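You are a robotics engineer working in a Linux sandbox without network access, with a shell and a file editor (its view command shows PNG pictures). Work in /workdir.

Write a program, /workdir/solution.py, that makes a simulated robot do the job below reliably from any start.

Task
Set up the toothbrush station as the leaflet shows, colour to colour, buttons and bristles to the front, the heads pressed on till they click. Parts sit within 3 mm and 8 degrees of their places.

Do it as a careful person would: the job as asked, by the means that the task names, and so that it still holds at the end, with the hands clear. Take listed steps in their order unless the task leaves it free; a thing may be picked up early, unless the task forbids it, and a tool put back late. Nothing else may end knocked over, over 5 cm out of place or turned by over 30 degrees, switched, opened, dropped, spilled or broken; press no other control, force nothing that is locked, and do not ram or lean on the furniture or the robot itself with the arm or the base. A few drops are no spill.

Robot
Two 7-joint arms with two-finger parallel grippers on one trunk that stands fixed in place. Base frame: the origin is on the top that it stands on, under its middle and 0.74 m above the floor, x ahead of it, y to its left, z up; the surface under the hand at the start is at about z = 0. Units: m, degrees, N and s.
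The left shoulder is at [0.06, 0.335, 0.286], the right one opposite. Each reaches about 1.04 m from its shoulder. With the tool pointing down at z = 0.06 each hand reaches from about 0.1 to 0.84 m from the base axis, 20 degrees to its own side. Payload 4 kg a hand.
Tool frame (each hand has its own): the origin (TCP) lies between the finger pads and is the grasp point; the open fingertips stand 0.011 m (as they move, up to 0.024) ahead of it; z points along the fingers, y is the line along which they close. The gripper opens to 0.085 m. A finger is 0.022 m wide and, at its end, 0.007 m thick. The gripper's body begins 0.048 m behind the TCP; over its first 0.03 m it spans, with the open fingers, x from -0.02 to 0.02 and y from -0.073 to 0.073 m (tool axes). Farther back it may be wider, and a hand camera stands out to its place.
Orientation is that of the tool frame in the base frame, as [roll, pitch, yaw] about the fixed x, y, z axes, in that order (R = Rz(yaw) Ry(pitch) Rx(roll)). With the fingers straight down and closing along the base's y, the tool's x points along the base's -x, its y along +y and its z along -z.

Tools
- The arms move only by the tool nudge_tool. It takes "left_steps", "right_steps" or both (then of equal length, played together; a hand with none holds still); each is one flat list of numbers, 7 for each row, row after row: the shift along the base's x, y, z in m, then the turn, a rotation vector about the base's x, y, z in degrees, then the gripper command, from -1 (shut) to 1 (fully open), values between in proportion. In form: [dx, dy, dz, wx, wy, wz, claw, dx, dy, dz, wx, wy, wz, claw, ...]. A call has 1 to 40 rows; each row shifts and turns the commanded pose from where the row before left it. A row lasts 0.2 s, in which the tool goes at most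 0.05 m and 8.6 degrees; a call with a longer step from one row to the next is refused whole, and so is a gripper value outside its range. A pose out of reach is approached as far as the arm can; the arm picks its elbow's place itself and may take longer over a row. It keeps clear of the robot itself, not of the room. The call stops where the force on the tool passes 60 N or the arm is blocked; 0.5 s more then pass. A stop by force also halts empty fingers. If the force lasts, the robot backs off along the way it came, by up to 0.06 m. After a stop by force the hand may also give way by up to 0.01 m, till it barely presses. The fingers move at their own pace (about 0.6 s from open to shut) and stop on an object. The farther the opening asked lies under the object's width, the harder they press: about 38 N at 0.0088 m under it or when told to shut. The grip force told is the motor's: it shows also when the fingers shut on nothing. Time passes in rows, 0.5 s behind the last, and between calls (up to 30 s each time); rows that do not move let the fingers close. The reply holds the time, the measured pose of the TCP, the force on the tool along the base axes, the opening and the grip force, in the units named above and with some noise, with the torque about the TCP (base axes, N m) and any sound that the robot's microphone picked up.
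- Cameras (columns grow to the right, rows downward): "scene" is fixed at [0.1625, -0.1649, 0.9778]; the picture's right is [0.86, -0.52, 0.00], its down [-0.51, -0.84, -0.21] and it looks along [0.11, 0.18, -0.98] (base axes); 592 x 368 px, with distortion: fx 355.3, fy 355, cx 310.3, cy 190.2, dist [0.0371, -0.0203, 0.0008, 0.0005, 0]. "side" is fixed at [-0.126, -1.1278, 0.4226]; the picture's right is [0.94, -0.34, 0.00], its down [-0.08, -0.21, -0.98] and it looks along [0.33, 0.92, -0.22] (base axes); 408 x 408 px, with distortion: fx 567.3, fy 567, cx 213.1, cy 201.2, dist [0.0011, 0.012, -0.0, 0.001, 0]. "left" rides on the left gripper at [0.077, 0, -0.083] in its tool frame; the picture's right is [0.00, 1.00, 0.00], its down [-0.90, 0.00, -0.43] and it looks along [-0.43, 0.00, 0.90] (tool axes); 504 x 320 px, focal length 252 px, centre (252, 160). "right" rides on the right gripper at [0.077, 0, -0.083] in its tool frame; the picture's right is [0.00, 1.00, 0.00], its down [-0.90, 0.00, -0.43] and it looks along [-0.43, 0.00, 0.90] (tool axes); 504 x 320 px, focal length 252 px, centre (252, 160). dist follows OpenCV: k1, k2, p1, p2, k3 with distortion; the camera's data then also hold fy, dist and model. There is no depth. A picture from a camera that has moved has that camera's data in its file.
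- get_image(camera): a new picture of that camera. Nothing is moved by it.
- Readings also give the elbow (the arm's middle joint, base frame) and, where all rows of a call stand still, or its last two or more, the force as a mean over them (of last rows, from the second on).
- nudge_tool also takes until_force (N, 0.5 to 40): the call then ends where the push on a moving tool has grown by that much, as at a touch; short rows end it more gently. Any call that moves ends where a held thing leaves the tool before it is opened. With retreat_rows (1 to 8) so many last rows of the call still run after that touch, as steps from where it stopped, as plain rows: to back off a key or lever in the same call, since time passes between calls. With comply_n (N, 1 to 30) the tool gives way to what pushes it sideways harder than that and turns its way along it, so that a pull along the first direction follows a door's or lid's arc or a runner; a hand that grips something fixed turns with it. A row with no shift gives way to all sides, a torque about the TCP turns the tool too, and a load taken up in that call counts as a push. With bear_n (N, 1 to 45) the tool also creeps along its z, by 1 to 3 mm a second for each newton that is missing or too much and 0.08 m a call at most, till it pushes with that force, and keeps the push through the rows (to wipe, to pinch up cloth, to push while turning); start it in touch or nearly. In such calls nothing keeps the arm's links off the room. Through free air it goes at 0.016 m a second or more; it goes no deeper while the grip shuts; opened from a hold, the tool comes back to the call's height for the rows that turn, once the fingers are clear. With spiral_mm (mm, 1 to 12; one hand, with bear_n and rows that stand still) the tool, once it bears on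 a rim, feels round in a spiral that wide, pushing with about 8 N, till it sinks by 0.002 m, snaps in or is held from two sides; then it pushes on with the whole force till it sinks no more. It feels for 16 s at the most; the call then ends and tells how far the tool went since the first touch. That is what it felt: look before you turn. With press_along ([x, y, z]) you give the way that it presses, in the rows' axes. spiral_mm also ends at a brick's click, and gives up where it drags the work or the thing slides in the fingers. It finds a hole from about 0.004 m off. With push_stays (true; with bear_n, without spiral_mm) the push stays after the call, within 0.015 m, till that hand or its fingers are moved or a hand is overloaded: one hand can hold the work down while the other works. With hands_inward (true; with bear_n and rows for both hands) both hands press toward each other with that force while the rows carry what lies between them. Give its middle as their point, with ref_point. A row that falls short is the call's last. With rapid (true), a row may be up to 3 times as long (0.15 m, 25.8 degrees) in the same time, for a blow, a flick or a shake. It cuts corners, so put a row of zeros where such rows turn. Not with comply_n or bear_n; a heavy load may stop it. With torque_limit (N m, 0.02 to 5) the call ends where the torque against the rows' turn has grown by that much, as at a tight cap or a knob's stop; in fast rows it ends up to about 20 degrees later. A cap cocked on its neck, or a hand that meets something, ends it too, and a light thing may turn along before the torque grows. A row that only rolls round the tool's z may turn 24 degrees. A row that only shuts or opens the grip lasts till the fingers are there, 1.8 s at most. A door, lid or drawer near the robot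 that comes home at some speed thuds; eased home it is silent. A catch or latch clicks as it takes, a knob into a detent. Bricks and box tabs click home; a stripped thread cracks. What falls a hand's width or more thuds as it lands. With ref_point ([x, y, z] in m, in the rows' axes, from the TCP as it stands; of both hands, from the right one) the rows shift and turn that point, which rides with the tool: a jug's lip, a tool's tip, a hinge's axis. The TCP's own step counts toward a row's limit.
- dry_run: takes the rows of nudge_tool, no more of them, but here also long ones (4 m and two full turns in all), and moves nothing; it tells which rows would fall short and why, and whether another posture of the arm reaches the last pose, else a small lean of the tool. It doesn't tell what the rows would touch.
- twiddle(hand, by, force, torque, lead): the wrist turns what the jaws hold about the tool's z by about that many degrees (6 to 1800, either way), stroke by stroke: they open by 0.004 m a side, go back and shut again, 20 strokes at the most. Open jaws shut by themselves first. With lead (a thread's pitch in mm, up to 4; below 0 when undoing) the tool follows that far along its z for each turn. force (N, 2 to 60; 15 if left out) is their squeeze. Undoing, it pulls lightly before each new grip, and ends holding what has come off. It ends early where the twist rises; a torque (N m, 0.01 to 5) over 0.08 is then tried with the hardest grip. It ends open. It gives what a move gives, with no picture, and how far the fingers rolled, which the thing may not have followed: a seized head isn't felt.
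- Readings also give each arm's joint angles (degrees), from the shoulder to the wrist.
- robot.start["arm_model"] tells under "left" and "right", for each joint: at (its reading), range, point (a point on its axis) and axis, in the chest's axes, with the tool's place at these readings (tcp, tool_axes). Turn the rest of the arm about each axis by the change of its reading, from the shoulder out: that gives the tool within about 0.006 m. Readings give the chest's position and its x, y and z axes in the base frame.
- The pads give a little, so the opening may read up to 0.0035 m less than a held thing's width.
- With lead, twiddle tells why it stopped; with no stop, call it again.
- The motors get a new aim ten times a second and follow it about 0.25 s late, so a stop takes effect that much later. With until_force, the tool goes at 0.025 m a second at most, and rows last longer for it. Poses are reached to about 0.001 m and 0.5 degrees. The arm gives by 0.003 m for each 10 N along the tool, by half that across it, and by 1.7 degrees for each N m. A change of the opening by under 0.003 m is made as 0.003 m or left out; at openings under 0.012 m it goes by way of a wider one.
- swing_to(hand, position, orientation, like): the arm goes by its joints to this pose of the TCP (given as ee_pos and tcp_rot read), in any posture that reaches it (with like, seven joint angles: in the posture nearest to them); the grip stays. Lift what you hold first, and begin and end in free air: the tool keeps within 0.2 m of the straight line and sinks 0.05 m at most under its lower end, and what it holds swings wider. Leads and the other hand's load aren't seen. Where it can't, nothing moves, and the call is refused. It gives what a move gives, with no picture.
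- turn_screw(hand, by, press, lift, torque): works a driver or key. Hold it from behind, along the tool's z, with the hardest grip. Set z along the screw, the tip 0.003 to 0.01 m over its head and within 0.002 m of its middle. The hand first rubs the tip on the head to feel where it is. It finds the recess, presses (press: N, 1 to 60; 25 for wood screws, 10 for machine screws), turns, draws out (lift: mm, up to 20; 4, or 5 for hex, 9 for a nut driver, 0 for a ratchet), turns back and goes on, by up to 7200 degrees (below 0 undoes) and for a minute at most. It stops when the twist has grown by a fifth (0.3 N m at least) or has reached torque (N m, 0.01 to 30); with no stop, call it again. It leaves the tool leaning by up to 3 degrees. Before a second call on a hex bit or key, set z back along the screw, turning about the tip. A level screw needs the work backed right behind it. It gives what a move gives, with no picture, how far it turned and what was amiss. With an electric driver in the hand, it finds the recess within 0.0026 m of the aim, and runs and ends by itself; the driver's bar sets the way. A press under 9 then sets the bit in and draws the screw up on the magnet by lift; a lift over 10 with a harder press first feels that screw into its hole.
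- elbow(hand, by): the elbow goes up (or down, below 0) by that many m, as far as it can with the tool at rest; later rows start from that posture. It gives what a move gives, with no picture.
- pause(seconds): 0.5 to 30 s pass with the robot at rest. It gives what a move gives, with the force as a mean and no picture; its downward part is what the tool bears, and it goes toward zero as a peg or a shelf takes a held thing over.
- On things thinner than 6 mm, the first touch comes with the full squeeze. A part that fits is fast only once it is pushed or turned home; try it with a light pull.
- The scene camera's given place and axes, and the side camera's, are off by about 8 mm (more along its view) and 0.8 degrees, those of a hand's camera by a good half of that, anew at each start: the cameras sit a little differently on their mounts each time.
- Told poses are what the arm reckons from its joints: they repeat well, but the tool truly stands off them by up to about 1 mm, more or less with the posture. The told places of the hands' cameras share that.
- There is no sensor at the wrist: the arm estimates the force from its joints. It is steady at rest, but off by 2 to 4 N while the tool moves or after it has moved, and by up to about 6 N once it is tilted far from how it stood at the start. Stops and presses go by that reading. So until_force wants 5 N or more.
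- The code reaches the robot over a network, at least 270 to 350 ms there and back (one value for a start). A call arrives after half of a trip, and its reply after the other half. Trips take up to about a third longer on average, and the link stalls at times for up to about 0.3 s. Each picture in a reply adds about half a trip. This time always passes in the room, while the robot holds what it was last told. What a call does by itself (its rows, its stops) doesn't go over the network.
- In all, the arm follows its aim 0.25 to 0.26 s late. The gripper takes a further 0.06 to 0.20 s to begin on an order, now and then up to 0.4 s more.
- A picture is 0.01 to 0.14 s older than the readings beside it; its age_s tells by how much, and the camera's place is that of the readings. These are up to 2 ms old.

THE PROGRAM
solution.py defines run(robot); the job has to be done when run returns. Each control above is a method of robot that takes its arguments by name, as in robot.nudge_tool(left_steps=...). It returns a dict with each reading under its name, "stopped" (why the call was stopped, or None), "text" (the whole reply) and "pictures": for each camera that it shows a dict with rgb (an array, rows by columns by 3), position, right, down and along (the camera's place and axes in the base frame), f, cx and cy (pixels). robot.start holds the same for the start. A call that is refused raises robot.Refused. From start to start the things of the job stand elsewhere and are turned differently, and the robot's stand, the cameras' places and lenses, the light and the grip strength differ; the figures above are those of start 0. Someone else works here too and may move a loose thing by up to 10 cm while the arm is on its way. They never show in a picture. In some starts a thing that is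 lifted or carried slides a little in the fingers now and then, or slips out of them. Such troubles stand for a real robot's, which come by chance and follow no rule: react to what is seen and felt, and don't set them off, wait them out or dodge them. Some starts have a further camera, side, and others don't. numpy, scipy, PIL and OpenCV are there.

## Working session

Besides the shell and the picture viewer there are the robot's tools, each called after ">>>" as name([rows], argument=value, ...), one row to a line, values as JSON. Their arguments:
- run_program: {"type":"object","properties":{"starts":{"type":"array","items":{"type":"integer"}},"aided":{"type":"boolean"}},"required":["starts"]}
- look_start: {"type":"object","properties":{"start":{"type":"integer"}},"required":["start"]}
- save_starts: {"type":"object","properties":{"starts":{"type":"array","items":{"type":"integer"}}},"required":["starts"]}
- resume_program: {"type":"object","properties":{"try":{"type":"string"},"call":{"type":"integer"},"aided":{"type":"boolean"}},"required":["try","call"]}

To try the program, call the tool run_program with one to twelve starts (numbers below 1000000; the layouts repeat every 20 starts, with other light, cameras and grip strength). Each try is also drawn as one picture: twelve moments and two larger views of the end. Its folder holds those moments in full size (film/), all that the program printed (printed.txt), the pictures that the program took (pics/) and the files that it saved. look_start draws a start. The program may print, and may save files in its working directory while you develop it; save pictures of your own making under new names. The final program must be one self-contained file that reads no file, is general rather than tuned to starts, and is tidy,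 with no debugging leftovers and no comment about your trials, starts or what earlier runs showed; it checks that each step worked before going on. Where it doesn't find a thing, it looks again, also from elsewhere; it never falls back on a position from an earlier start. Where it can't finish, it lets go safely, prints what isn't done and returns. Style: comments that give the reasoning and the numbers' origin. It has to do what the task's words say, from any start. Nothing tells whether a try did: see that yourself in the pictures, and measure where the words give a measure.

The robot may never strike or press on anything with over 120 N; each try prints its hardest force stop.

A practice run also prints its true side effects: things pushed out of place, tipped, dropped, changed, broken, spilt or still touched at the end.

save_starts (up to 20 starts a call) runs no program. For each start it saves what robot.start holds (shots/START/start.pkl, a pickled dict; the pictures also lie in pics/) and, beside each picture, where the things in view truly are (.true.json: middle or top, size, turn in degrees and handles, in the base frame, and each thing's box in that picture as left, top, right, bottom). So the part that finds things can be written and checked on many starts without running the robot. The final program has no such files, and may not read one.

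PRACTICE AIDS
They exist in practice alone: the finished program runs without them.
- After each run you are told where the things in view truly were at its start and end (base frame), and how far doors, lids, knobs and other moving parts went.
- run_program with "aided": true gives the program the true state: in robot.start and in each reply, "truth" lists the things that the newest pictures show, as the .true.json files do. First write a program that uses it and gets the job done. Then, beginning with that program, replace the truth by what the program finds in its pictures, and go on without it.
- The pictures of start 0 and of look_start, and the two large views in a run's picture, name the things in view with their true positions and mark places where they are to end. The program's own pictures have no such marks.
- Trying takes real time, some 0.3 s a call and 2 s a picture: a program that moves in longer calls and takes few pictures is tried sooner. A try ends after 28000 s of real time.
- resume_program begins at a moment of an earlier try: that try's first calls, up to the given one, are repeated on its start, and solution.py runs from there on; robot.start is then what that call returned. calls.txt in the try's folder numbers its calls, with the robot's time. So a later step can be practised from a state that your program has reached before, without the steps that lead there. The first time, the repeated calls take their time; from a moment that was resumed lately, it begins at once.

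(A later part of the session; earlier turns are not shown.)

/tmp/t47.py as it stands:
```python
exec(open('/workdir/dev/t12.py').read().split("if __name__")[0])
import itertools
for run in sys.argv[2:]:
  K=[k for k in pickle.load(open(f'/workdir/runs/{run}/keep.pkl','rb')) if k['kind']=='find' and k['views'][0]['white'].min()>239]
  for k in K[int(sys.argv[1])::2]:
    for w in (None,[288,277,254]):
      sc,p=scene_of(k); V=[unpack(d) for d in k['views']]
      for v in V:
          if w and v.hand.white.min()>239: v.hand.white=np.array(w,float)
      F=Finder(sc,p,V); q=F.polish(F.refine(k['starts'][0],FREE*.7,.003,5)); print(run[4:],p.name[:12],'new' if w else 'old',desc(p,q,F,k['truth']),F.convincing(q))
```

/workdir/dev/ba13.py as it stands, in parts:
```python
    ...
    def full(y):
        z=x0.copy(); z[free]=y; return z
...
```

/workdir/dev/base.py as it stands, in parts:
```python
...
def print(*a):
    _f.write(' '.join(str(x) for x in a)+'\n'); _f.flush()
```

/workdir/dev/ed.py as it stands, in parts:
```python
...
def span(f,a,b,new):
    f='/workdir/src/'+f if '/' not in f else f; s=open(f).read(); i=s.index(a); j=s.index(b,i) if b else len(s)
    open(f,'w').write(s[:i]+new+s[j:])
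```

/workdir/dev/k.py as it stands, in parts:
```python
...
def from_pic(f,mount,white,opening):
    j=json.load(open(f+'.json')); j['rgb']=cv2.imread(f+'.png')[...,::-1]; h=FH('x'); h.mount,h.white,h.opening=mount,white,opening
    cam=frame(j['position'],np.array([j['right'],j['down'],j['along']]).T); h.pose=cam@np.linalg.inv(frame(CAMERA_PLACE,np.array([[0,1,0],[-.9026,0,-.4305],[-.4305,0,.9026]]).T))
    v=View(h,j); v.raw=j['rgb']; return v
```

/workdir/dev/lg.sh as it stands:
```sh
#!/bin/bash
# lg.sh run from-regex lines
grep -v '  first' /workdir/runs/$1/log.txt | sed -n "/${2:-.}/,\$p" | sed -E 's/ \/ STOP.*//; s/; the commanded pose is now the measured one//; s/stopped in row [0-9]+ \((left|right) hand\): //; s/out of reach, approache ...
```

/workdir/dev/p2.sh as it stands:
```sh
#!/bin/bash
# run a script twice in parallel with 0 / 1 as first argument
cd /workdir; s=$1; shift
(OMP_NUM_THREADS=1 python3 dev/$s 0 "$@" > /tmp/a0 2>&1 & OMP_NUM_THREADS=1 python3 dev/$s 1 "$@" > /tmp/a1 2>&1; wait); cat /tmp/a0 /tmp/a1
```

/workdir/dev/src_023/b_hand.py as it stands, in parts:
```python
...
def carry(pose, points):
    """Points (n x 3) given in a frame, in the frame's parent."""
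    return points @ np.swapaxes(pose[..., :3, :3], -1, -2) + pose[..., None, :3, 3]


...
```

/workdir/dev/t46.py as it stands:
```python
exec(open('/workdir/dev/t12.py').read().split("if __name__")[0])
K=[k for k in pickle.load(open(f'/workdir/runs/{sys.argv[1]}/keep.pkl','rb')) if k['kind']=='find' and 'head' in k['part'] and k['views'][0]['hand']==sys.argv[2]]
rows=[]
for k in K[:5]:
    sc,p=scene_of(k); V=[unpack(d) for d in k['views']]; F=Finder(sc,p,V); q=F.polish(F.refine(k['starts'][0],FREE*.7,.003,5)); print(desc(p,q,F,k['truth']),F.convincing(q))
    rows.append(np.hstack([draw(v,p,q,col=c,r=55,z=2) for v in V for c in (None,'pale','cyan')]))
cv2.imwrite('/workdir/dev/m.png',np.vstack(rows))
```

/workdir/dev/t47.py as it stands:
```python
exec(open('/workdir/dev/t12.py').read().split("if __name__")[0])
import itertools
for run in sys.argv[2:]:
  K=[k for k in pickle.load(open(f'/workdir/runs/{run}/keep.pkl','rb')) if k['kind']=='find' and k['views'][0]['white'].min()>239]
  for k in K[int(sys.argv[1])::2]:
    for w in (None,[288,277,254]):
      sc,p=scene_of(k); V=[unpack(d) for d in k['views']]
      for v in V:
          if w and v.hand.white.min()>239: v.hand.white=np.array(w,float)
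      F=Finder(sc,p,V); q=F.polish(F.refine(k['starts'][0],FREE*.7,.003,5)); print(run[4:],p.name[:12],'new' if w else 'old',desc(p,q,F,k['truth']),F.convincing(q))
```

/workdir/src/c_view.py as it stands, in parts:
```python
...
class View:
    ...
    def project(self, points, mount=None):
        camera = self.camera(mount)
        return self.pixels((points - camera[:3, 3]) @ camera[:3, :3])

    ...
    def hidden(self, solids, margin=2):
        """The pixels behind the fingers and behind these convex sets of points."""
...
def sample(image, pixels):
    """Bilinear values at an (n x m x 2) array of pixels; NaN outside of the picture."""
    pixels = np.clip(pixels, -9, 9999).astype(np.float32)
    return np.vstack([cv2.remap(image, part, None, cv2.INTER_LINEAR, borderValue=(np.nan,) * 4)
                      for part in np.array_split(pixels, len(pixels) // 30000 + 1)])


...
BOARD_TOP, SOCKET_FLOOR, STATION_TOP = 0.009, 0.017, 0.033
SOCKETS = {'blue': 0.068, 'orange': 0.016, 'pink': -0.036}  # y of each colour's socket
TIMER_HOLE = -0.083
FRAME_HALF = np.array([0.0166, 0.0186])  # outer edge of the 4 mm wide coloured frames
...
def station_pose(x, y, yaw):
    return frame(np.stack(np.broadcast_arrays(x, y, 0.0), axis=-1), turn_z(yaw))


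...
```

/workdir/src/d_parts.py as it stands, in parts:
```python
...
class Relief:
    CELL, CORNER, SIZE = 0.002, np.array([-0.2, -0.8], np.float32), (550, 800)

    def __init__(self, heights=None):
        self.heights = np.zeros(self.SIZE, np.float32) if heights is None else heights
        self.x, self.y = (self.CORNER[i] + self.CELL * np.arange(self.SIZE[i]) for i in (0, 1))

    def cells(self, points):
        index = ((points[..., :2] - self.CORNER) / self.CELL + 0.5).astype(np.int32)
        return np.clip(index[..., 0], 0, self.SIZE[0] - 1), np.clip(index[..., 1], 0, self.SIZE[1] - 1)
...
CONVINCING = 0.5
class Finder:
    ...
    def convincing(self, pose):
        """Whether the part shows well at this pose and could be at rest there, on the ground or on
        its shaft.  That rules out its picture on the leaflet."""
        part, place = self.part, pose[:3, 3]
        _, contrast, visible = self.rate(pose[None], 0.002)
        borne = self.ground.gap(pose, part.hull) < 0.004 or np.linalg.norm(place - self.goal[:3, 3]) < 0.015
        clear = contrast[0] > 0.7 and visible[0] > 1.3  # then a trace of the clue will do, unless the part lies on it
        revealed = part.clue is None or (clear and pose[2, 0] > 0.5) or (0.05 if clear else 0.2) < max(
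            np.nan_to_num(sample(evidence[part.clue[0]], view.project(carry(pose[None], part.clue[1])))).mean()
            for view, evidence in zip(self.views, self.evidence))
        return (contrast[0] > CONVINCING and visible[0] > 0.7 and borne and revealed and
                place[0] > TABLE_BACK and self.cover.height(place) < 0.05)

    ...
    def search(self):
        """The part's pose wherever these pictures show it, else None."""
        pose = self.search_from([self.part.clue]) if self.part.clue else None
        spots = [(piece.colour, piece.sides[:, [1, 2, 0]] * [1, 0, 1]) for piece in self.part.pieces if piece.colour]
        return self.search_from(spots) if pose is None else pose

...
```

```bash
cd /workdir; dev/p2.sh t47.py 019_start42 021_start37; python3 dev/t46.py 031_start236 right
```

```text
start42 orange ring old [ 0.4 -1.2 -0.5] t0/0 c0.94 v2.0 True
start42 orange ring new [ 0.5 -1.1 -0.5] t0/0 c0.98 v2.0 True
start42 head for the old [-0.4 -0.9  0. ] t0/0 y1/0 c0.89 v2.0 b0.27/0.20 True
start42 head for the new [-0.5 -0.9 -0. ] t0/0 y1/0 c0.85 v2.0 b0.39/0.23 True
start42 sand timer old [ 0.2 -0.9 -0. ] t0/0 c0.74 v1.4 True
start42 sand timer new [ 0.4 -0.7 -0. ] t0/0 c0.74 v1.4 True
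start37 head for the old [-0.  -0.1  0. ] t0/0 y-13/0 c0.86 v2.0 b0.14/0.08 True
start37 head for the new [-0.1 -1.8  0. ] t0/0 y-2/0 c0.72 v2.0 b0.82/0.30 True
start37 head for the old [ 0.2 -1.5 -0. ] t0/0 y9/0 c0.77 v2.0 b0.22/0.17 True
start37 head for the new [-0.5 -1.6 -0. ] t0/0 y8/0 c0.67 v2.0 b0.49/0.34 True
start37 sand timer old [-0.1 -0.6 -0.4] t90/90 c0.81 v1.9 True
start37 sand timer new [-0.1 -0.7 -0.3] t90/90 c0.83 v1.9 True
start42 head for the old [-0.3 -1.  -0. ] t0/0 y-1/0 c0.90 v2.0 b0.40/0.19 True
start42 head for the new [-0.4 -1.  -0. ] t0/0 y0/0 c0.85 v2.0 b0.54/0.23 True
start42 sand timer old [ 1.  -1.1 -0.3] t90/90 c0.77 v2.0 True
start42 sand timer new [ 0.9 -1.1 -0.2] t90/90 c0.77 v2.0 True
start37 head for the old [-0.  -0.5 -0. ] t0/0 y-7/0 c0.79 v2.0 b0.19/0.10 True
start37 head for the new [-0.2 -1.2 -0. ] t0/0 y-2/0 c0.72 v2.0 b0.84/0.28 True
start37 sand timer old [ 0.1 -1.5 -0.2] t90/90 c0.78 v2.0 True
start37 sand timer new [ 0.2 -1.4 -0.2] t90/90 c0.85 v2.0 True
start37 sand timer old [ 0.4 -1.4 -0. ] t0/0 c0.77 v1.4 True
start37 sand timer new [ 0.3 -1.3 -0. ] t0/0 c0.71 v1.4 True
[-1.1 -0.5 -0. ] t0/0 y-7/0 c0.77 v2.0 b0.02/0.05 False
[ 0.4 -0.5 -0.1] t83/84 y1/1 c0.85 v2.0 b0.00/0.00 True
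[-0.8 -0.5 -0. ] t0/0 y11/25 c0.83 v2.0 b0.02/0.00 False
[-0.7 -0.7  0. ] t0/0 y22/25 c0.78 v2.0 b0.00/0.00 False
[128.9 177.6  -9. ] t0/0 y-117/0 c0.08 v2.0 b0.33/0.08 False
```

View /workdir/dev/m.png

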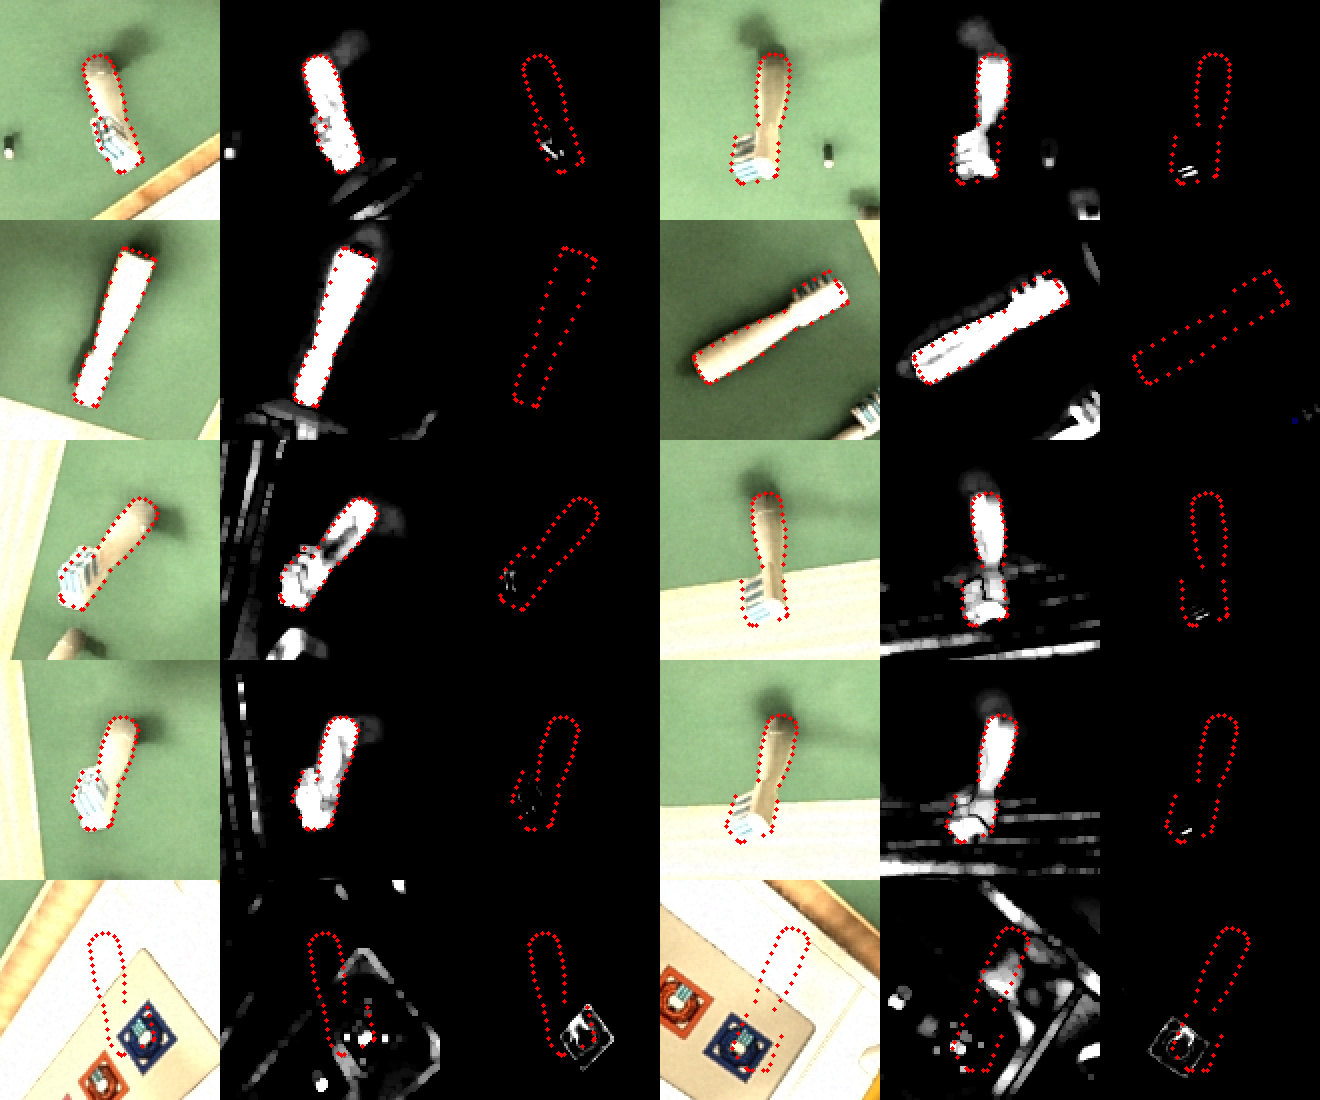

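```bash
cd /workdir; python3 - <<'E'
exec(open('dev/ed.py').read())
span('d_parts.py',"        clear = contrast[0] > 0.7","        return (contrast[0] > CONVINCING",
'''        clue = 1.0 if part.clue is None else max(
            np.nan_to_num(sample(evidence[part.clue[0]], view.project(carry(pose[None], part.clue[1])))).mean()
            for view, evidence in zip(self.views, self.evidence))
        # The clue may be turned away or bleached; a clear outline in two pictures makes up for it.
        revealed = clue > 0.2 or (visible[0] > 1.3 and contrast[0] + clue > 0.72)
''')
E
dev/p2.sh t47.py 031_start236 | grep old; time dev/p2.sh t29.py ph '031*' '030*' '023_start3*' '021_start3[78]' '019_start42'
```

```text
start236 sand timer old [-0.7 -1.4 -0. ] t0/0 c0.82 v1.4 True
start236 head for the old [ 0.4 -0.5 -0.1] t83/84 y1/1 c0.85 v2.0 b0.00/0.00 True
start236 head for the old [-0.7 -0.7  0. ] t0/0 y22/25 c0.78 v2.0 b0.00/0.00 True
start236 head for the old [-0.8 -0.7  0. ] t0/0 y20/25 c0.76 v2.0 b0.01/0.01 True
start236 head for the old [-1.1 -0.5 -0. ] t0/0 y-7/0 c0.77 v2.0 b0.02/0.05 True
start236 head for the old [-0.8 -0.5 -0. ] t0/0 y11/25 c0.83 v2.0 b0.02/0.00 True
start236 head for the old [128.9 177.6  -9. ] t0/0 y-117/0 c0.08 v2.0 b0.33/0.08 False
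start42 3 sand timer [ 157. -123.   39.] [31.2  8.2 26.8] t153/90 c0.55 v1.0
start259 18 sand timer [ 81. -58.  24.] [-114.4   83.9  -14.3] t109/0 c0.89 v0.9
start259 27 head for the pink handle [ 508. -274.   31.] [ 98.6  28.8 -13.7] t45/0 y132/0 c0.70 v2.0 b0.23/0.00
start259 30 orange ring [206. 108.   9.] [ 11.2 -11.    4.4] t90/0 c0.67 v1.0
of 83
start37 3 sand timer [172. -67.  34.] [49.4  1.2 21.7] t133/90 c0.71 v1.2
start33 3 orange ring [241.  23.  18.] [10.5  9.7  4.4] t90/0 c0.61 v1.0
of 107
real	2m5.661s
user	3m42.893s
sys	0m1.764s
```

```bash
cd /workdir; grep -n "revealed = " src/d_parts.py; cp -r src dev/src_032; dev/mk.sh "dict(keep=1,limit=3200)"; tail -c 300 solution.py
```

```text
434:        revealed = clue > 0.2 or (visible[0] > 1.3 and contrast[0] + clue > 0.72)
ASH', traceback.format_exc()); print('CRASH')
    j = _S['job']
    L('end', f"pics {_S['pics']} elbows {_S.get('el')} max elbow y-wall {_S['elbow'] - (j.scene.wall or 0):.3f} real {time.time() - _S['t0']:.0f}s cpu {time.process_time():.0f}")
    if _keep: pickle.dump(_keep, open('keep.pkl', 'wb'))
```

>>> run_program(starts=[236,55,305,209], aided=true)

```text
start 236: the program ran to its end; ended at 673 s after 269 calls; force stops 0; side effects: none; picture: runs/032_start236/film.png
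truly, at the start (base frame, m): blue brush handle middle [0.42, 0.24, 0.084], turned -90.0 degrees; blue brush ring middle [0.277, 0.305, 0.014], turned -19.0 degrees; orange brush handle middle [0.42, 0.37, 0.084], turned -90.0 degrees; orange brush ring middle [0.252, 0.39, 0.014], turned -74.0 degrees; pink brush handle middle [0.42, 0.305, 0.084], turned -90.0 degrees; pink brush ring middle [0.235, 0.225, 0.014], turned 76.0 degrees; sand timer middle [0.223, -0.083, 0.047], turned 45.0 degrees; sonic brush head middle [0.412, -0.085, 0.044], turned -90.0 degrees; sonic brush head middle [0.412, -0.145, 0.044], turned -90.0 degrees; sonic brush head middle [0.412, -0.205, 0.044], turned -90.0 degrees; toothbrush station middle [0.35, 0.08, 0.021], turned -90.0 degrees; green work board middle [0.36, 0.08, 0.012], turned -90.0 degrees; toothbrush leaflet middle [0.616, 0.055, 0.133], turned -90.0 degrees
truly, at the end (base frame, m): blue brush handle middle [0.35, 0.148, 0.092], turned -90.0 degrees; blue brush ring middle [0.35, 0.148, 0.147], turned -22.0 degrees; orange brush handle middle [0.35, 0.096, 0.092], turned -91.0 degrees; orange brush ring middle [0.35, 0.096, 0.147], turned -70.0 degrees; pink brush handle middle [0.35, 0.044, 0.092], turned -89.0 degrees; pink brush ring middle [0.351, 0.043, 0.147], turned 80.0 degrees; sand timer middle [0.35, -0.004, 0.055], turned 106.0 degrees; sonic brush head middle [0.347, 0.044, 0.187], turned -90.0 degrees; sonic brush head middle [0.347, 0.096, 0.187], turned -89.0 degrees; sonic brush head middle [0.348, 0.148, 0.187], turned -90.0 degrees; toothbrush station middle [0.35, 0.08, 0.021], turned -90.0 degrees; green work board middle [0.36, 0.08, 0.012], turned -90.0 degrees
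pink ring: it is no longer where it was
The station is set up.

start 55: the program ran to its end; ended at 740 s after 284 calls; force stops 0; side effects: none; picture: runs/032_start55/film.png
truly, at the start (base frame, m): blue brush handle middle [0.42, 0.14, 0.084], turned -90.0 degrees; blue brush ring middle [0.216, 0.347, 0.005], turned 117.0 degrees; orange brush handle middle [0.42, 0.27, 0.084], turned -90.0 degrees; orange brush ring middle [0.236, 0.237, 0.014], turned -105.0 degrees; pink brush handle middle [0.42, 0.205, 0.084], turned -90.0 degrees; pink brush ring middle [0.221, 0.277, 0.014], turned 43.0 degrees; sand timer middle [0.248, 0.004, 0.047], turned -44.0 degrees; sonic brush head middle [0.412, -0.185, 0.044], turned -90.0 degrees; sonic brush head middle [0.412, -0.245, 0.044], turned -90.0 degrees; sonic brush head middle [0.412, -0.305, 0.044], turned -90.0 degrees; toothbrush leaflet middle [0.626, 0.019, 0.133], turned -87.0 degrees; toothbrush station middle [0.35, -0.02, 0.021], turned -90.0 degrees; green work board middle [0.36, -0.02, 0.012], turned -90.0 degrees
truly, at the end (base frame, m): blue brush handle middle [0.35, 0.048, 0.092], turned -90.0 degrees; blue brush ring middle [0.35, 0.049, 0.147], turned 112.0 degrees; orange brush handle middle [0.35, -0.004, 0.092], turned -91.0 degrees; orange brush ring middle [0.35, -0.003, 0.147], turned -112.0 degrees; pink brush handle middle [0.35, -0.056, 0.092], turned -90.0 degrees; pink brush ring middle [0.35, -0.056, 0.147], turned 58.0 degrees; sand timer middle [0.35, -0.104, 0.055], turned -46.0 degrees; sonic brush head middle [0.347, -0.055, 0.187], turned -91.0 degrees; sonic brush head middle [0.347, -0.004, 0.187], turned -90.0 degrees; sonic brush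 head middle [0.348, 0.048, 0.187], turned -90.0 degrees
orange ring: it is no longer where it was
The station is set up.

start 305: the program ran to its end; ended at 670 s after 268 calls; force stops 0; side effects: none; picture: runs/032_start305/film.png
truly, at the start (base frame, m): blue brush handle middle [0.37, 0.04, 0.084], turned -90.0 degrees; blue brush ring middle [0.199, 0.121, 0.014], turned -125.0 degrees; orange brush handle middle [0.37, 0.17, 0.084], turned -90.0 degrees; orange brush ring middle [0.208, -0.253, 0.014], turned 11.0 degrees; pink brush handle middle [0.37, 0.105, 0.084], turned -90.0 degrees; pink brush ring middle [0.154, 0.03, 0.005], turned 23.0 degrees; sand timer middle [0.212, -0.367, 0.047], turned -164.0 degrees; sonic brush head middle [0.362, -0.285, 0.044], turned -90.0 degrees; sonic brush head middle [0.362, -0.345, 0.044], turned -90.0 degrees; sonic brush head middle [0.362, -0.405, 0.044], turned -90.0 degrees; toothbrush leaflet middle [0.571, -0.084, 0.133], turned -91.0 degrees; toothbrush station middle [0.3, -0.12, 0.021], turned -90.0 degrees; green work board middle [0.31, -0.12, 0.012], turned -90.0 degrees
truly, at the end (base frame, m): blue brush handle middle [0.3, -0.052, 0.092], turned -90.0 degrees; blue brush ring middle [0.3, -0.051, 0.147], turned -118.0 degrees; orange brush handle middle [0.3, -0.104, 0.092], turned -91.0 degrees; orange brush ring middle [0.3, -0.104, 0.147], turned 14.0 degrees; pink brush handle middle [0.3, -0.155, 0.092], turned -90.0 degrees; pink brush ring middle [0.301, -0.156, 0.147], turned 21.0 degrees; sand timer middle [0.301, -0.203, 0.055], turned 165.0 degrees; sonic brush head middle [0.298, -0.155, 0.187], turned -90.0 degrees; sonic brush head middle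 [0.297, -0.104, 0.187], turned -90.0 degrees; sonic brush head middle [0.298, -0.052, 0.187], turned -90.0 degrees; toothbrush station middle [0.3, -0.12, 0.021], turned -90.0 degrees; green work board middle [0.31, -0.12, 0.012], turned -90.0 degrees; toothbrush leaflet middle [0.571, -0.084, 0.133], turned -91.0 degrees
The station is set up.

start 209: the program ran to its end; ended at 752 s after 285 calls; force stops 0; side effects: none; picture: runs/032_start209/film.png
truly, at the start (base frame, m): blue brush handle middle [0.42, 0.09, 0.084], turned -90.0 degrees; blue brush ring middle [0.231, 0.098, 0.014], turned -64.0 degrees; orange brush handle middle [0.42, 0.22, 0.084], turned -90.0 degrees; orange brush ring middle [0.228, -0.067, 0.014], turned -21.0 degrees; pink brush handle middle [0.42, 0.155, 0.084], turned -90.0 degrees; pink brush ring middle [0.198, 0.201, 0.005], turned -159.0 degrees; sand timer middle [0.273, -0.011, 0.047], turned 67.0 degrees; sonic brush head middle [0.412, -0.235, 0.044], turned -90.0 degrees; sonic brush head middle [0.412, -0.295, 0.044], turned -90.0 degrees; sonic brush head middle [0.412, -0.355, 0.044], turned -90.0 degrees; toothbrush leaflet middle [0.627, -0.151, 0.133], turned -94.0 degrees; toothbrush station middle [0.35, -0.07, 0.021], turned -90.0 degrees; green work board middle [0.36, -0.07, 0.012], turned -90.0 degrees
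truly, at the end (base frame, m): blue brush handle middle [0.35, -0.002, 0.092], turned -90.0 degrees; blue brush ring middle [0.351, -0.002, 0.147], turned -62.0 degrees; orange brush handle middle [0.35, -0.054, 0.092], turned -90.0 degrees; orange brush ring middle [0.35, -0.054, 0.147], turned -16.0 degrees; pink brush handle middle [0.35, -0.106, 0.092], turned -90.0 degrees; pink brush ring middle [0.35, -0.106, 0.147], turned -158.0 degrees; sand timer middle [0.35, -0.154, 0.055], turned -107.0 degrees; sonic brush head middle [0.348, -0.106, 0.187], turned -90.0 degrees; sonic brush head middle [0.347, -0.054, 0.187], turned -90.0 degrees; sonic brush head middle [0.348, -0.002, 0.187], turned -90.0 degrees; toothbrush leaflet middle [0.627, -0.151, 0.133], turned -94.0 degrees; toothbrush station middle [0.35, -0.07, 0.021], turned -90.0 degrees
The station is set up.
```

```bash
cd /workdir; cat dev/odd.sh; dev/odd.sh 032_start236 032_start55 032_start305 032_start209
```

```text
#!/bin/bash
# odd.sh RUN... : only the unusual lines
for r in "$@"; do echo "== $r"; /workdir/dev/lg.sh $r bearings 2000 ${W:-150} | awk '/press off/{skip=0} {print}' | grep '!\|~\|s end\|ASIDE' | grep -v '~moved [a-z]* brush\( ring\)\? .* by [2-5] t[0-3]$' | head -${N:-25}; done
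== 032_start236
115|303s   ~moved pink brush ring [320 230 14] by 85 t0
116|303s ! SETBACK it is no longer where it was
269|672s end pics 67 elbows 3 max elbow y-wall -0.273 real 797s cpu 103
== 032_start55
140|375s   ~moved orange brush ring [259 175 14] by 66 t0
141|375s ! SETBACK it is no longer where it was
249|647s   ~moved blue brush ring [353 52 151] by 6 t1
267|701s ! nudge_tool it sank and bears again, or is held from two sides
284|740s end pics 67 elbows 6 max elbow y-wall -0.051 real 883s cpu 103
== 032_start305
125|326s ! tuck -0.110 > -0.132 
194|492s   ~moved pink brush ring [303 -156 148] by 2 t179
268|670s end pics 62 elbows 5 max elbow y-wall -0.110 real 803s cpu 91
== 032_start209
59|176s ! unwind left [-126 0 -117 97 0 83 9]
82|241s ! unwind left [-136 0 -127 97 0 83 9]
87|255s ! tuck -0.102 > -0.159 
196|517s ! unwind right [-138 0 -128 97 0 83 10]
268|714s ! nudge_tool it sank and bears again, or is held from two sides
285|752s end pics 62 elbows 10 max elbow y-wall -0.102 real 901s cpu 103
```

```bash
cd /workdir; dev/lg.sh 032_start55 'find HEAD blue' 40 170; echo; dev/lg.sh 032_start209 'find sand' 14 170; grep -h -A6 "grasp w2[23]" runs/0[23]*/log.txt | grep -c "sank"; grep -h -B3 "sank" runs/0[123]*/log.txt | cut -c1-150 | tail -60
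```

```text
239|616s find HEAD blue r [415 -306 44] t0 y-1 err[-0.1 -0.5 0.0] Tt0 y-90.0 c0.86 v2.0
239|616s plan r hold0 final lean 0>0 yaw 179 cost -0.0 stop 0
244|629s grasp w11.2 F41 [415 -306 44] t0 y-1 err[-0.0 -0.5 0.0] Tt0 y-90.0
246|637s load [349 48 221] t0 y0 err[-0.5 0.2 0.1] Tt0 y-89.0 S [350.5 -19.7] 0.2
248|642s insert off [0.9 -0.1 6.1] F [-0 -2 2]
249|647s   ~moved blue brush [352 50 95] by 4 t2
249|647s   ~moved blue brush ring [353 52 151] by 6 t1
249|647s   nudge_tool heard: snap
249|647s press off [3.8 3.2 -2.5] F [0 -3 -1]
257|664s find sand timer r [249 4 47] t0 err[0.8 -0.2 -0.0] Tt0 y-44.0 c0.78 v1.9
257|664s plan r hold0 final lean 20>20 yaw 109 cost 0.4 stop 0
262|677s grasp w24.1 F35 [249 3 47] t0 err[1.1 -0.8 -0.0] Tt0 y-44.0
264|681s load [351 -103 91] t0 err[1.4 -1.3 -0.0] Tt1 y-48.0 S [350.5 -19.7] 0.2
267|701s ! nudge_tool it sank and bears again, or is held from two sides
267|701s insert off [-0.9 -4.1 -0.0] F [0 -1 0]
276|721s find sand timer r [351 -105 55] t0 err[0.6 -0.5 -0.0] Tt0 y-46.0 c0.79 v1.4
283|735s station [350.5 -19.7] 0.2
283|735s station [350.5 -19.7] 0.2
283|735s review 1111111111
284|740s end pics 67 elbows 6 max elbow y-wall -0.051 real 883s cpu 103

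257|665s find sand timer r [273 -12 47] t0 err[-0.5 -1.1 -0.0] Tt0 y67.0 c0.81 v1.8
257|665s plan r hold0 final lean 20>20 yaw 279 cost 0.7 stop 0
262|681s grasp w23.7 F44 [272 -12 47] t0 err[-0.6 -0.9 -0.0] Tt0 y67.0
265|695s load [351 -153 91] t0 err[1.0 -0.8 -0.4] Tt2 y-108.0 S [350.3 -69.9] 0.1
268|714s ! nudge_tool it sank and bears again, or is held from two sides
268|714s insert off [0.1 -5.3 0.4] F [-0 -1 2]
276|728s find sand timer r [350 -155 55] t0 err[0.2 -0.9 0.0] Tt0 y-107.0 c0.76 v1.2
283|744s station [350.3 -69.9] 0.1
283|744s station [350.3 -69.9] 0.1
283|744s review 1111111111
285|752s end pics 62 elbows 10 max elbow y-wall -0.102 real 901s cpu 103
2
--
71|183s plan l hold0 final lean 0>0 yaw 190 cost 0.1 stop 0
82|207s grasp w28.9 F38 [369 220 82] t0 y10 err[-0.5 -0.0 -2.0] true t0 y-90.0
84|212s load [299 -55 128] t0 y0 err[-0.8 0.4 -2.4] true t0 y-99.0  S [299.9 -69.7] 0.5
89|230s ! nudge_tool stopped in row 2 (left hand): it sank and bears again, or is held from two sides; the commanded pose is now the measured one / ST
--
104|264s plan l hold0 final lean 0>0 yaw 186 cost -0.0 stop 0
116|287s grasp w28.6 F37 [369 90 82] t0 y6 err[-0.8 -0.4 -2.0] true t0 y-90.0
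118|290s load [299 -1 128] t0 y1 err[-0.3 -0.2 -2.3] true t0 y-96.0  S [299.6 -69.8] 0.4
123|302s ! nudge_tool stopped in row 2 (left hand): it sank and bears again, or is held from two sides; the commanded pose is now the measured one / S
--
111|257s plan l hold0 final lean 0>0 yaw 191 cost 0.0 stop 0
122|278s grasp w29.3 F45 [370 240 82] t0 y11 err[-0.3 0.0 -2.0] true t0 y-90.0
124|281s load [299 150 128] t0 y1 err[-0.2 -0.4 -1.7] true t0 y-100.0  S [300.4 80.9] 0.5
129|296s ! nudge_tool stopped in row 2 (left hand): it sank and bears again, or is held from two sides; the commanded pose is now the measured one / S
--
642|1518s grasp w24.0 F39 [244 -300 12] t90 err[0.3 0.2 -0.0] true t90 y1.0
647|1537s load [302 -2 91] t0 err[0.6 -0.3 -1.9] true t0 y-176.0  S [300.4 80.9] 0.5
654|1564s load [303 -2 88] t0 err[-0.3 0.2 -2.3] true t2 y-170.0  S [300.4 80.9] 0.5
659|1577s ! nudge_tool stopped in row 2 (right hand): it sank and bears again, or is held from two sides; the commanded pose is now the measured one /
--
76|177s plan l hold0 final lean 5>5 yaw 171 cost 0.0 stop 0
88|198s grasp w28.9 F48 [321 320 84] t0 y-9 err[1.0 0.3 0.0] true t0 y-90.0
90|203s load [251 45 128] t0 y-0 err[0.7 -0.4 -0.0] true t0 y-82.0  S [250.3 29.8] -0.0
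95|213s ! nudge_tool stopped in row 2 (left hand): it sank and bears again, or is held from two sides; the commanded pose is now the measured one / ST
--
110|246s plan l hold0 final lean 0>0 yaw 183 cost -0.0 stop 0
121|265s grasp w27.4 F42 [320 189 84] t0 y3 err[0.5 0.1 0.0] true t1 y-88.0
123|268s load [249 98 127] t0 y0 err[0.5 -1.3 0.4] true t1 y-90.0  S [250.3 29.8] -0.0
128|278s ! nudge_tool stopped in row 2 (left hand): it sank and bears again, or is held from two sides; the commanded pose is now the measured one / S
--
156|398s plan l hold0 final lean 0>0 yaw 187 cost -0.0 stop 0
167|421s grasp w28.5 F44 [370 270 82] t0 y7 err[0.3 0.5 -2.0] true t0 y-90.0
169|426s load [299 -5 128] t1 y0 err[0.3 -0.7 -1.8] true t0 y-96.0  S [300.5 -19.3] 0.3
174|437s ! nudge_tool stopped in row 2 (left hand): it sank and bears again, or is held from two sides; the commanded pose is now the measured one / S
--
254|636s plan r hold0 final lean 35>55 yaw 178 cost 0.8 stop 0
260|654s grasp w23.8 F38 [251 157 23] t90 err[0.8 -0.2 1.9] true t90 y87.0
263|665s load [300 -103 91] t0 err[1.1 -1.1 -0.0] true t0 y50.0 S [300.8 -19.7] 0.1
266|674s ! nudge_tool stopped in row 2 (right hand): it sank and bears again, or is held from two sides; the commanded pose is now the measured one / 
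--
43|120s plan l hold0 final lean 0>0 yaw 179 cost -0.0 stop 0
49|136s grasp w27.3 F35 [371 254 84] t0 y-1 err[0.5 -0.1 0.0] true t1 y-90.0
51|142s load [299 -7 128] t0 y-0 err[-1.4 -1.7 -1.1] true t1 y-89.0 S [301.0 28.9] -0.0
54|152s ! nudge_tool stopped in row 2 (left hand): it sank and bears again, or is held from two sides; the commanded pose is now the measured one / ST
--
669|1717s plan r hold0 final lean 41>50 yaw 168 cost 1.0 stop 0
676|1736s grasp w23.6 F39 [336 -289 21] t90 err[1.4 -0.3 -0.1] true t90 y-103.0
680|1750s load [351 -153 91] t0 err[0.4 0.2 1.2] true t1 y61.0 S [350.6 -69.1] 0.4
684|1758s ! nudge_tool stopped in row 2 (right hand): it sank and bears again, or is held from two sides; the commanded pose is now the measured one /
--
257|665s plan r hold0 final lean 20>20 yaw 279 cost 0.7 stop 0
262|681s grasp w23.7 F44 [272 -12 47] t0 err[-0.6 -0.9 -0.0] true t0 y67.0
265|695s load [351 -153 91] t0 err[1.0 -0.8 -0.4] true t2 y-108.0 S [350.3 -69.9] 0.1
268|714s ! nudge_tool stopped in row 2 (right hand): it sank and bears again, or is held from two sides; the commanded pose is now the measured one / 
--
257|664s plan r hold0 final lean 20>20 yaw 109 cost 0.4 stop 0
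262|677s grasp w24.1 F35 [249 3 47] t0 err[1.1 -0.8 -0.0] true t0 y-44.0
264|681s load [351 -103 91] t0 err[1.4 -1.3 -0.0] true t1 y-48.0 S [350.5 -19.7] 0.2
267|701s ! nudge_tool stopped in row 2 (right hand): it sank and bears again, or is held from two sides; the commanded pose is now the measured one / 
```

```bash
cd /workdir; ls runs/032_start55 runs/032_start55/pics | head -20; cat > dev/t48.py <<'E'
# rectified view of the station's top, averaged over runs
exec(open('/workdir/dev/t12.py').read().split("if __name__")[0])
ims=[]
for d in sorted(glob.glob('/workdir/runs/03[12]*')+glob.glob('/workdir/runs/021*')):
    l=[x for x in open(d+'/log.txt') if 'bearings' in x][0]
    if 'False' in l: continue
    st,ml,wl,mr,wr=[np.array(x.split(),float) for x in re.findall(r'\[([^\]]*)\]',l)]
    fs=[f[:-5] for f in sorted(glob.glob(d+'/pics/*.json')) if not re.search('000_|true',f)][:12]
    for i in (2,3,4,5,8,9,10,11):
        v=from_pic(fs[i],*((mr/1e3,wr) if i<6 else (ml/1e3,wl)),.085)
        x,y=np.meshgrid(np.arange(-.03,.03,.0001),np.arange(-.115,-.01,.0001),indexing='ij')
        P=carry(station_pose(*st),np.c_[x.ravel(),y.ravel(),np.full(x.size,STATION_TOP)]).reshape(*x.shape,3)
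        rgb=v.rgb/v.hand.white; rgb=rgb.astype(np.float32); rgb[v.hidden([])]=np.nan
        ims.append(sample(rgb,v.project(P)))
m=np.nanmedian(ims,axis=0); np.save('/tmp/top.npy',m)
im=np.clip(m*220,0,255).astype(np.uint8)[...,::-1].copy()
for r in (120,130,140): cv2.circle(im,(int((TIMER_HOLE+.115)*1e4),300),r,(0,0,255),1)
cv2.imwrite('/workdir/dev/m.png',im)
g=m.mean(2); print('y',[(round(-115+j/10,1),round(g[300,j],2)) for j in list(range(150,220,5))+list(range(420,490,5))]); print('x',[(round(-30+j/10,1),round(g[j,320],2)) for j in list(range(130,200,5))+list(range(400,470,5))])
E
OMP_NUM_THREADS=1 python3 dev/t48.py 2>&1 | sed 's/np.float32//g' | tail -5
```

```text
runs/032_start55:
calls.txt
film
film.png
keep.pkl
log.txt
pics
printed.txt
solution.py

runs/032_start55/pics:
000_left.json
000_left.png
000_right.json
000_right.png
000_scene.json
000_scene.png
000_side.json
000_side.png
011_right.json
```

View /workdir/dev/m.png

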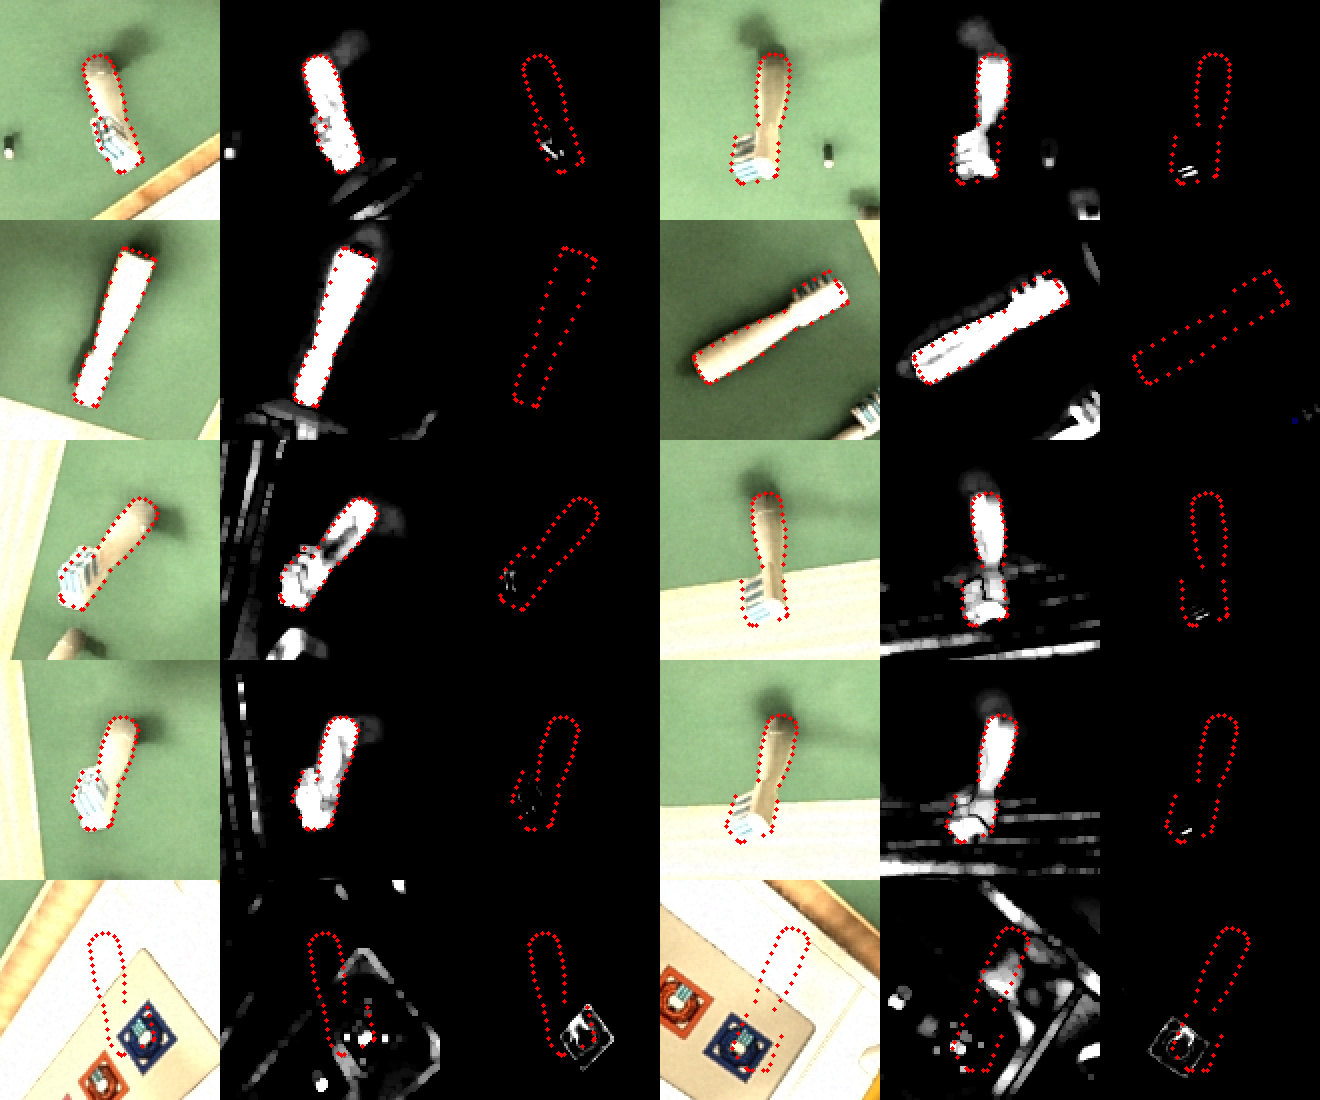

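```bash
cd /workdir; OMP_NUM_THREADS=1 python3 dev/t48.py; echo rc $?; free -m
```

```text
rc 137
               total        used        free      shared  buff/cache   available
Mem:            3984         211        3879          13          37        3773
Swap:              0           0           0bash: 10492 Killed                     OMP_NUM_THREADS=1 python3 dev/t48.py
```

```bash
cd /workdir; sed -i 's/ims.append(sample(rgb,v.project(P)))/s=sample(rgb,v.project(P)); S=S+np.nan_to_num(s); N=N+np.isfinite(s)/; s/^ims=\[\]/S=N=0/; s/m=np.nanmedian(ims,axis=0)/m=S\/N/' dev/t48.py; OMP_NUM_THREADS=1 python3 dev/t48.py 2>&1 | sed 's/np.float[0-9]*//g' | tail -5
```

```text
y [(-100.0, (1.06)), (-99.5, (1.06)), (-99.0, (1.06)), (-98.5, (1.05)), (-98.0, (1.03)), (-97.5, (0.98)), (-97.0, (0.88)), (-96.5, (0.75)), (-96.0, (0.6)), (-95.5, (0.47)), (-95.0, (0.38)), (-94.5, (0.31)), (-94.0, (0.28)), (-93.5, (0.25)), (-73.0, (0.58)), (-72.5, (0.64)), (-72.0, (0.71)), (-71.5, (0.81)), (-71.0, (0.9)), (-70.5, (0.96)), (-70.0, (1.0)), (-69.5, (1.02)), (-69.0, (1.02)), (-68.5, (1.02)), (-68.0, (1.02)), (-67.5, (1.02)), (-67.0, (1.02)), (-66.5, (1.02))]
x [(-17.0, (0.98)), (-16.5, (0.98)), (-16.0, (0.98)), (-15.5, (0.98)), (-15.0, (0.98)), (-14.5, (0.97)), (-14.0, (0.96)), (-13.5, (0.93)), (-13.0, (0.86)), (-12.5, (0.76)), (-12.0, (0.64)), (-11.5, (0.52)), (-11.0, (0.42)), (-10.5, (0.35)), (10.0, (0.48)), (10.5, (0.51)), (11.0, (0.56)), (11.5, (0.64)), (12.0, (0.73)), (12.5, (0.83)), (13.0, (0.92)), (13.5, (0.99)), (14.0, (1.02)), (14.5, (1.03)), (15.0, (1.04)), (15.5, (1.03)), (16.0, (1.03)), (16.5, (1.03))]
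```

View /workdir/dev/m.png

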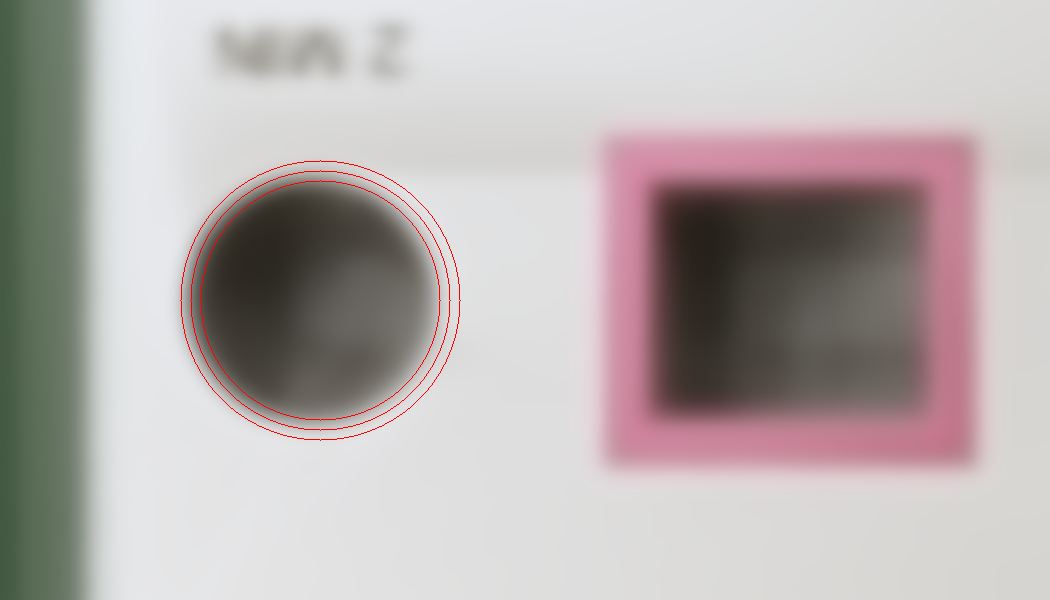

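```bash
cd /workdir; sed -i 's/^TIMER_HOLE = -0.083/TIMER_HOLE = -0.084/' src/c_view.py; head -30 runs/032_start55/calls.txt | cut -c1-220; grep -h "s end" runs/0[123]*/log.txt | cut -c1-100 | tail -32; ls shots/55 2>/dev/null
```

```text
1 1.1 s nudge_tool
2 5.0 s elbow
3 6.2 s nudge_tool
4 15.7 s swing_to
5 17.2 s nudge_tool
6 25.1 s swing_to
7 26.9 s nudge_tool
8 27.2 s get_image
9 29.9 s nudge_tool
10 30.3 s get_image
11 35.6 s nudge_tool
12 36.0 s get_image
13 39.6 s nudge_tool
14 42.0 s elbow
15 42.3 s get_image
16 45.7 s nudge_tool
17 46.1 s get_image
18 49.5 s nudge_tool
19 52.6 s elbow
20 53.2 s get_image
21 58.7 s nudge_tool
22 61.1 s nudge_tool
23 63.0 s nudge_tool
24 63.4 s get_image
25 66.8 s nudge_tool
26 67.2 s get_image
27 71.7 s nudge_tool
28 72.0 s get_image
29 75.4 s nudge_tool
30 77.8 s elbow
342|809s end pics 78 elbows 8 max elbow y-wall -0.191 real 739s cpu 120
357|864s end pics 82 elbows 13 max elbow y-wall -0.235 real 789s cpu 129
259|671s end pics 62 elbows 8 max elbow y-wall -0.137 real 862s cpu 93
626|1458s ! nudge_tool right hand out of reach, approached as far as the arm can: row 12 (row 12: jo
627|1460s ! nudge_tool right hand out of reach, approached as far as the arm can: row 5 (row 5: join
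628|1462s ! nudge_tool right hand out of reach, approached as far as the arm can: row 6 (row 6: join
633|1473s ! nudge_tool right hand out of reach, approached as far as the arm can: row 4 (row 4: join
634|1475s ! nudge_tool right hand out of reach, approached as far as the arm can: row 4 (row 4: join
635|1477s ! nudge_tool right hand out of reach, approached as far as the arm can: row 4 (row 4: join
636|1479s ! nudge_tool right hand out of reach, approached as far as the arm can: row 5 (row 5: join
637|1480s ! nudge_tool right hand out of reach, approached as far as the arm can: row 4 (row 4: join
638|1482s ! nudge_tool right hand out of reach, approached as far as the arm can: row 4 (row 4: join
639|1484s ! nudge_tool right hand out of reach, approached as far as the arm can: row 5 (row 5: join
640|1486s ! nudge_tool right hand out of reach, approached as far as the arm can: row 5 (row 5: join
922|2162s end pics 242 elbows 21 max elbow y-wall -0.212 real 2154s cpu 279
291|745s end pics 65 elbows 13 max elbow y-wall -0.133 real 941s cpu 93
273|669s end pics 62 elbows 6 max elbow y-wall -0.130 real 839s cpu 90
268|675s end pics 62 elbows 15 max elbow y-wall -0.130 real 877s cpu 93
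323|848s end pics 72 elbows 13 max elbow y-wall -0.136 real 1122s cpu 105
658|2201s end pics 173 elbows 12 max elbow y-wall -0.265 real 2056s cpu 290
675|1819s end pics 147 elbows 15 max elbow y-wall -0.108 real 2038s cpu 276
702|1802s end pics 150 elbows 14 max elbow y-wall -0.036 real 1971s cpu 288
516|1312s end pics 110 elbows 13 max elbow y-wall -0.106 real 1619s cpu 194
50|122s end pics 18 elbows 5 max elbow y-wall 0.518 real 89s cpu 7
474|1160s end pics 108 elbows 5 max elbow y-wall -0.169 real 1119s cpu 186
613|1598s end pics 126 elbows 17 max elbow y-wall -0.051 real 1605s cpu 245
727|1776s end pics 190 elbows 11 max elbow y-wall -0.073 real 1628s cpu 279
437|1046s end pics 88 elbows 12 max elbow y-wall -0.107 real 989s cpu 143
285|752s end pics 62 elbows 10 max elbow y-wall -0.102 real 901s cpu 103
269|672s end pics 67 elbows 3 max elbow y-wall -0.273 real 797s cpu 103
268|670s end pics 62 elbows 5 max elbow y-wall -0.110 real 803s cpu 91
284|740s end pics 67 elbows 6 max elbow y-wall -0.051 real 883s cpu 103
```

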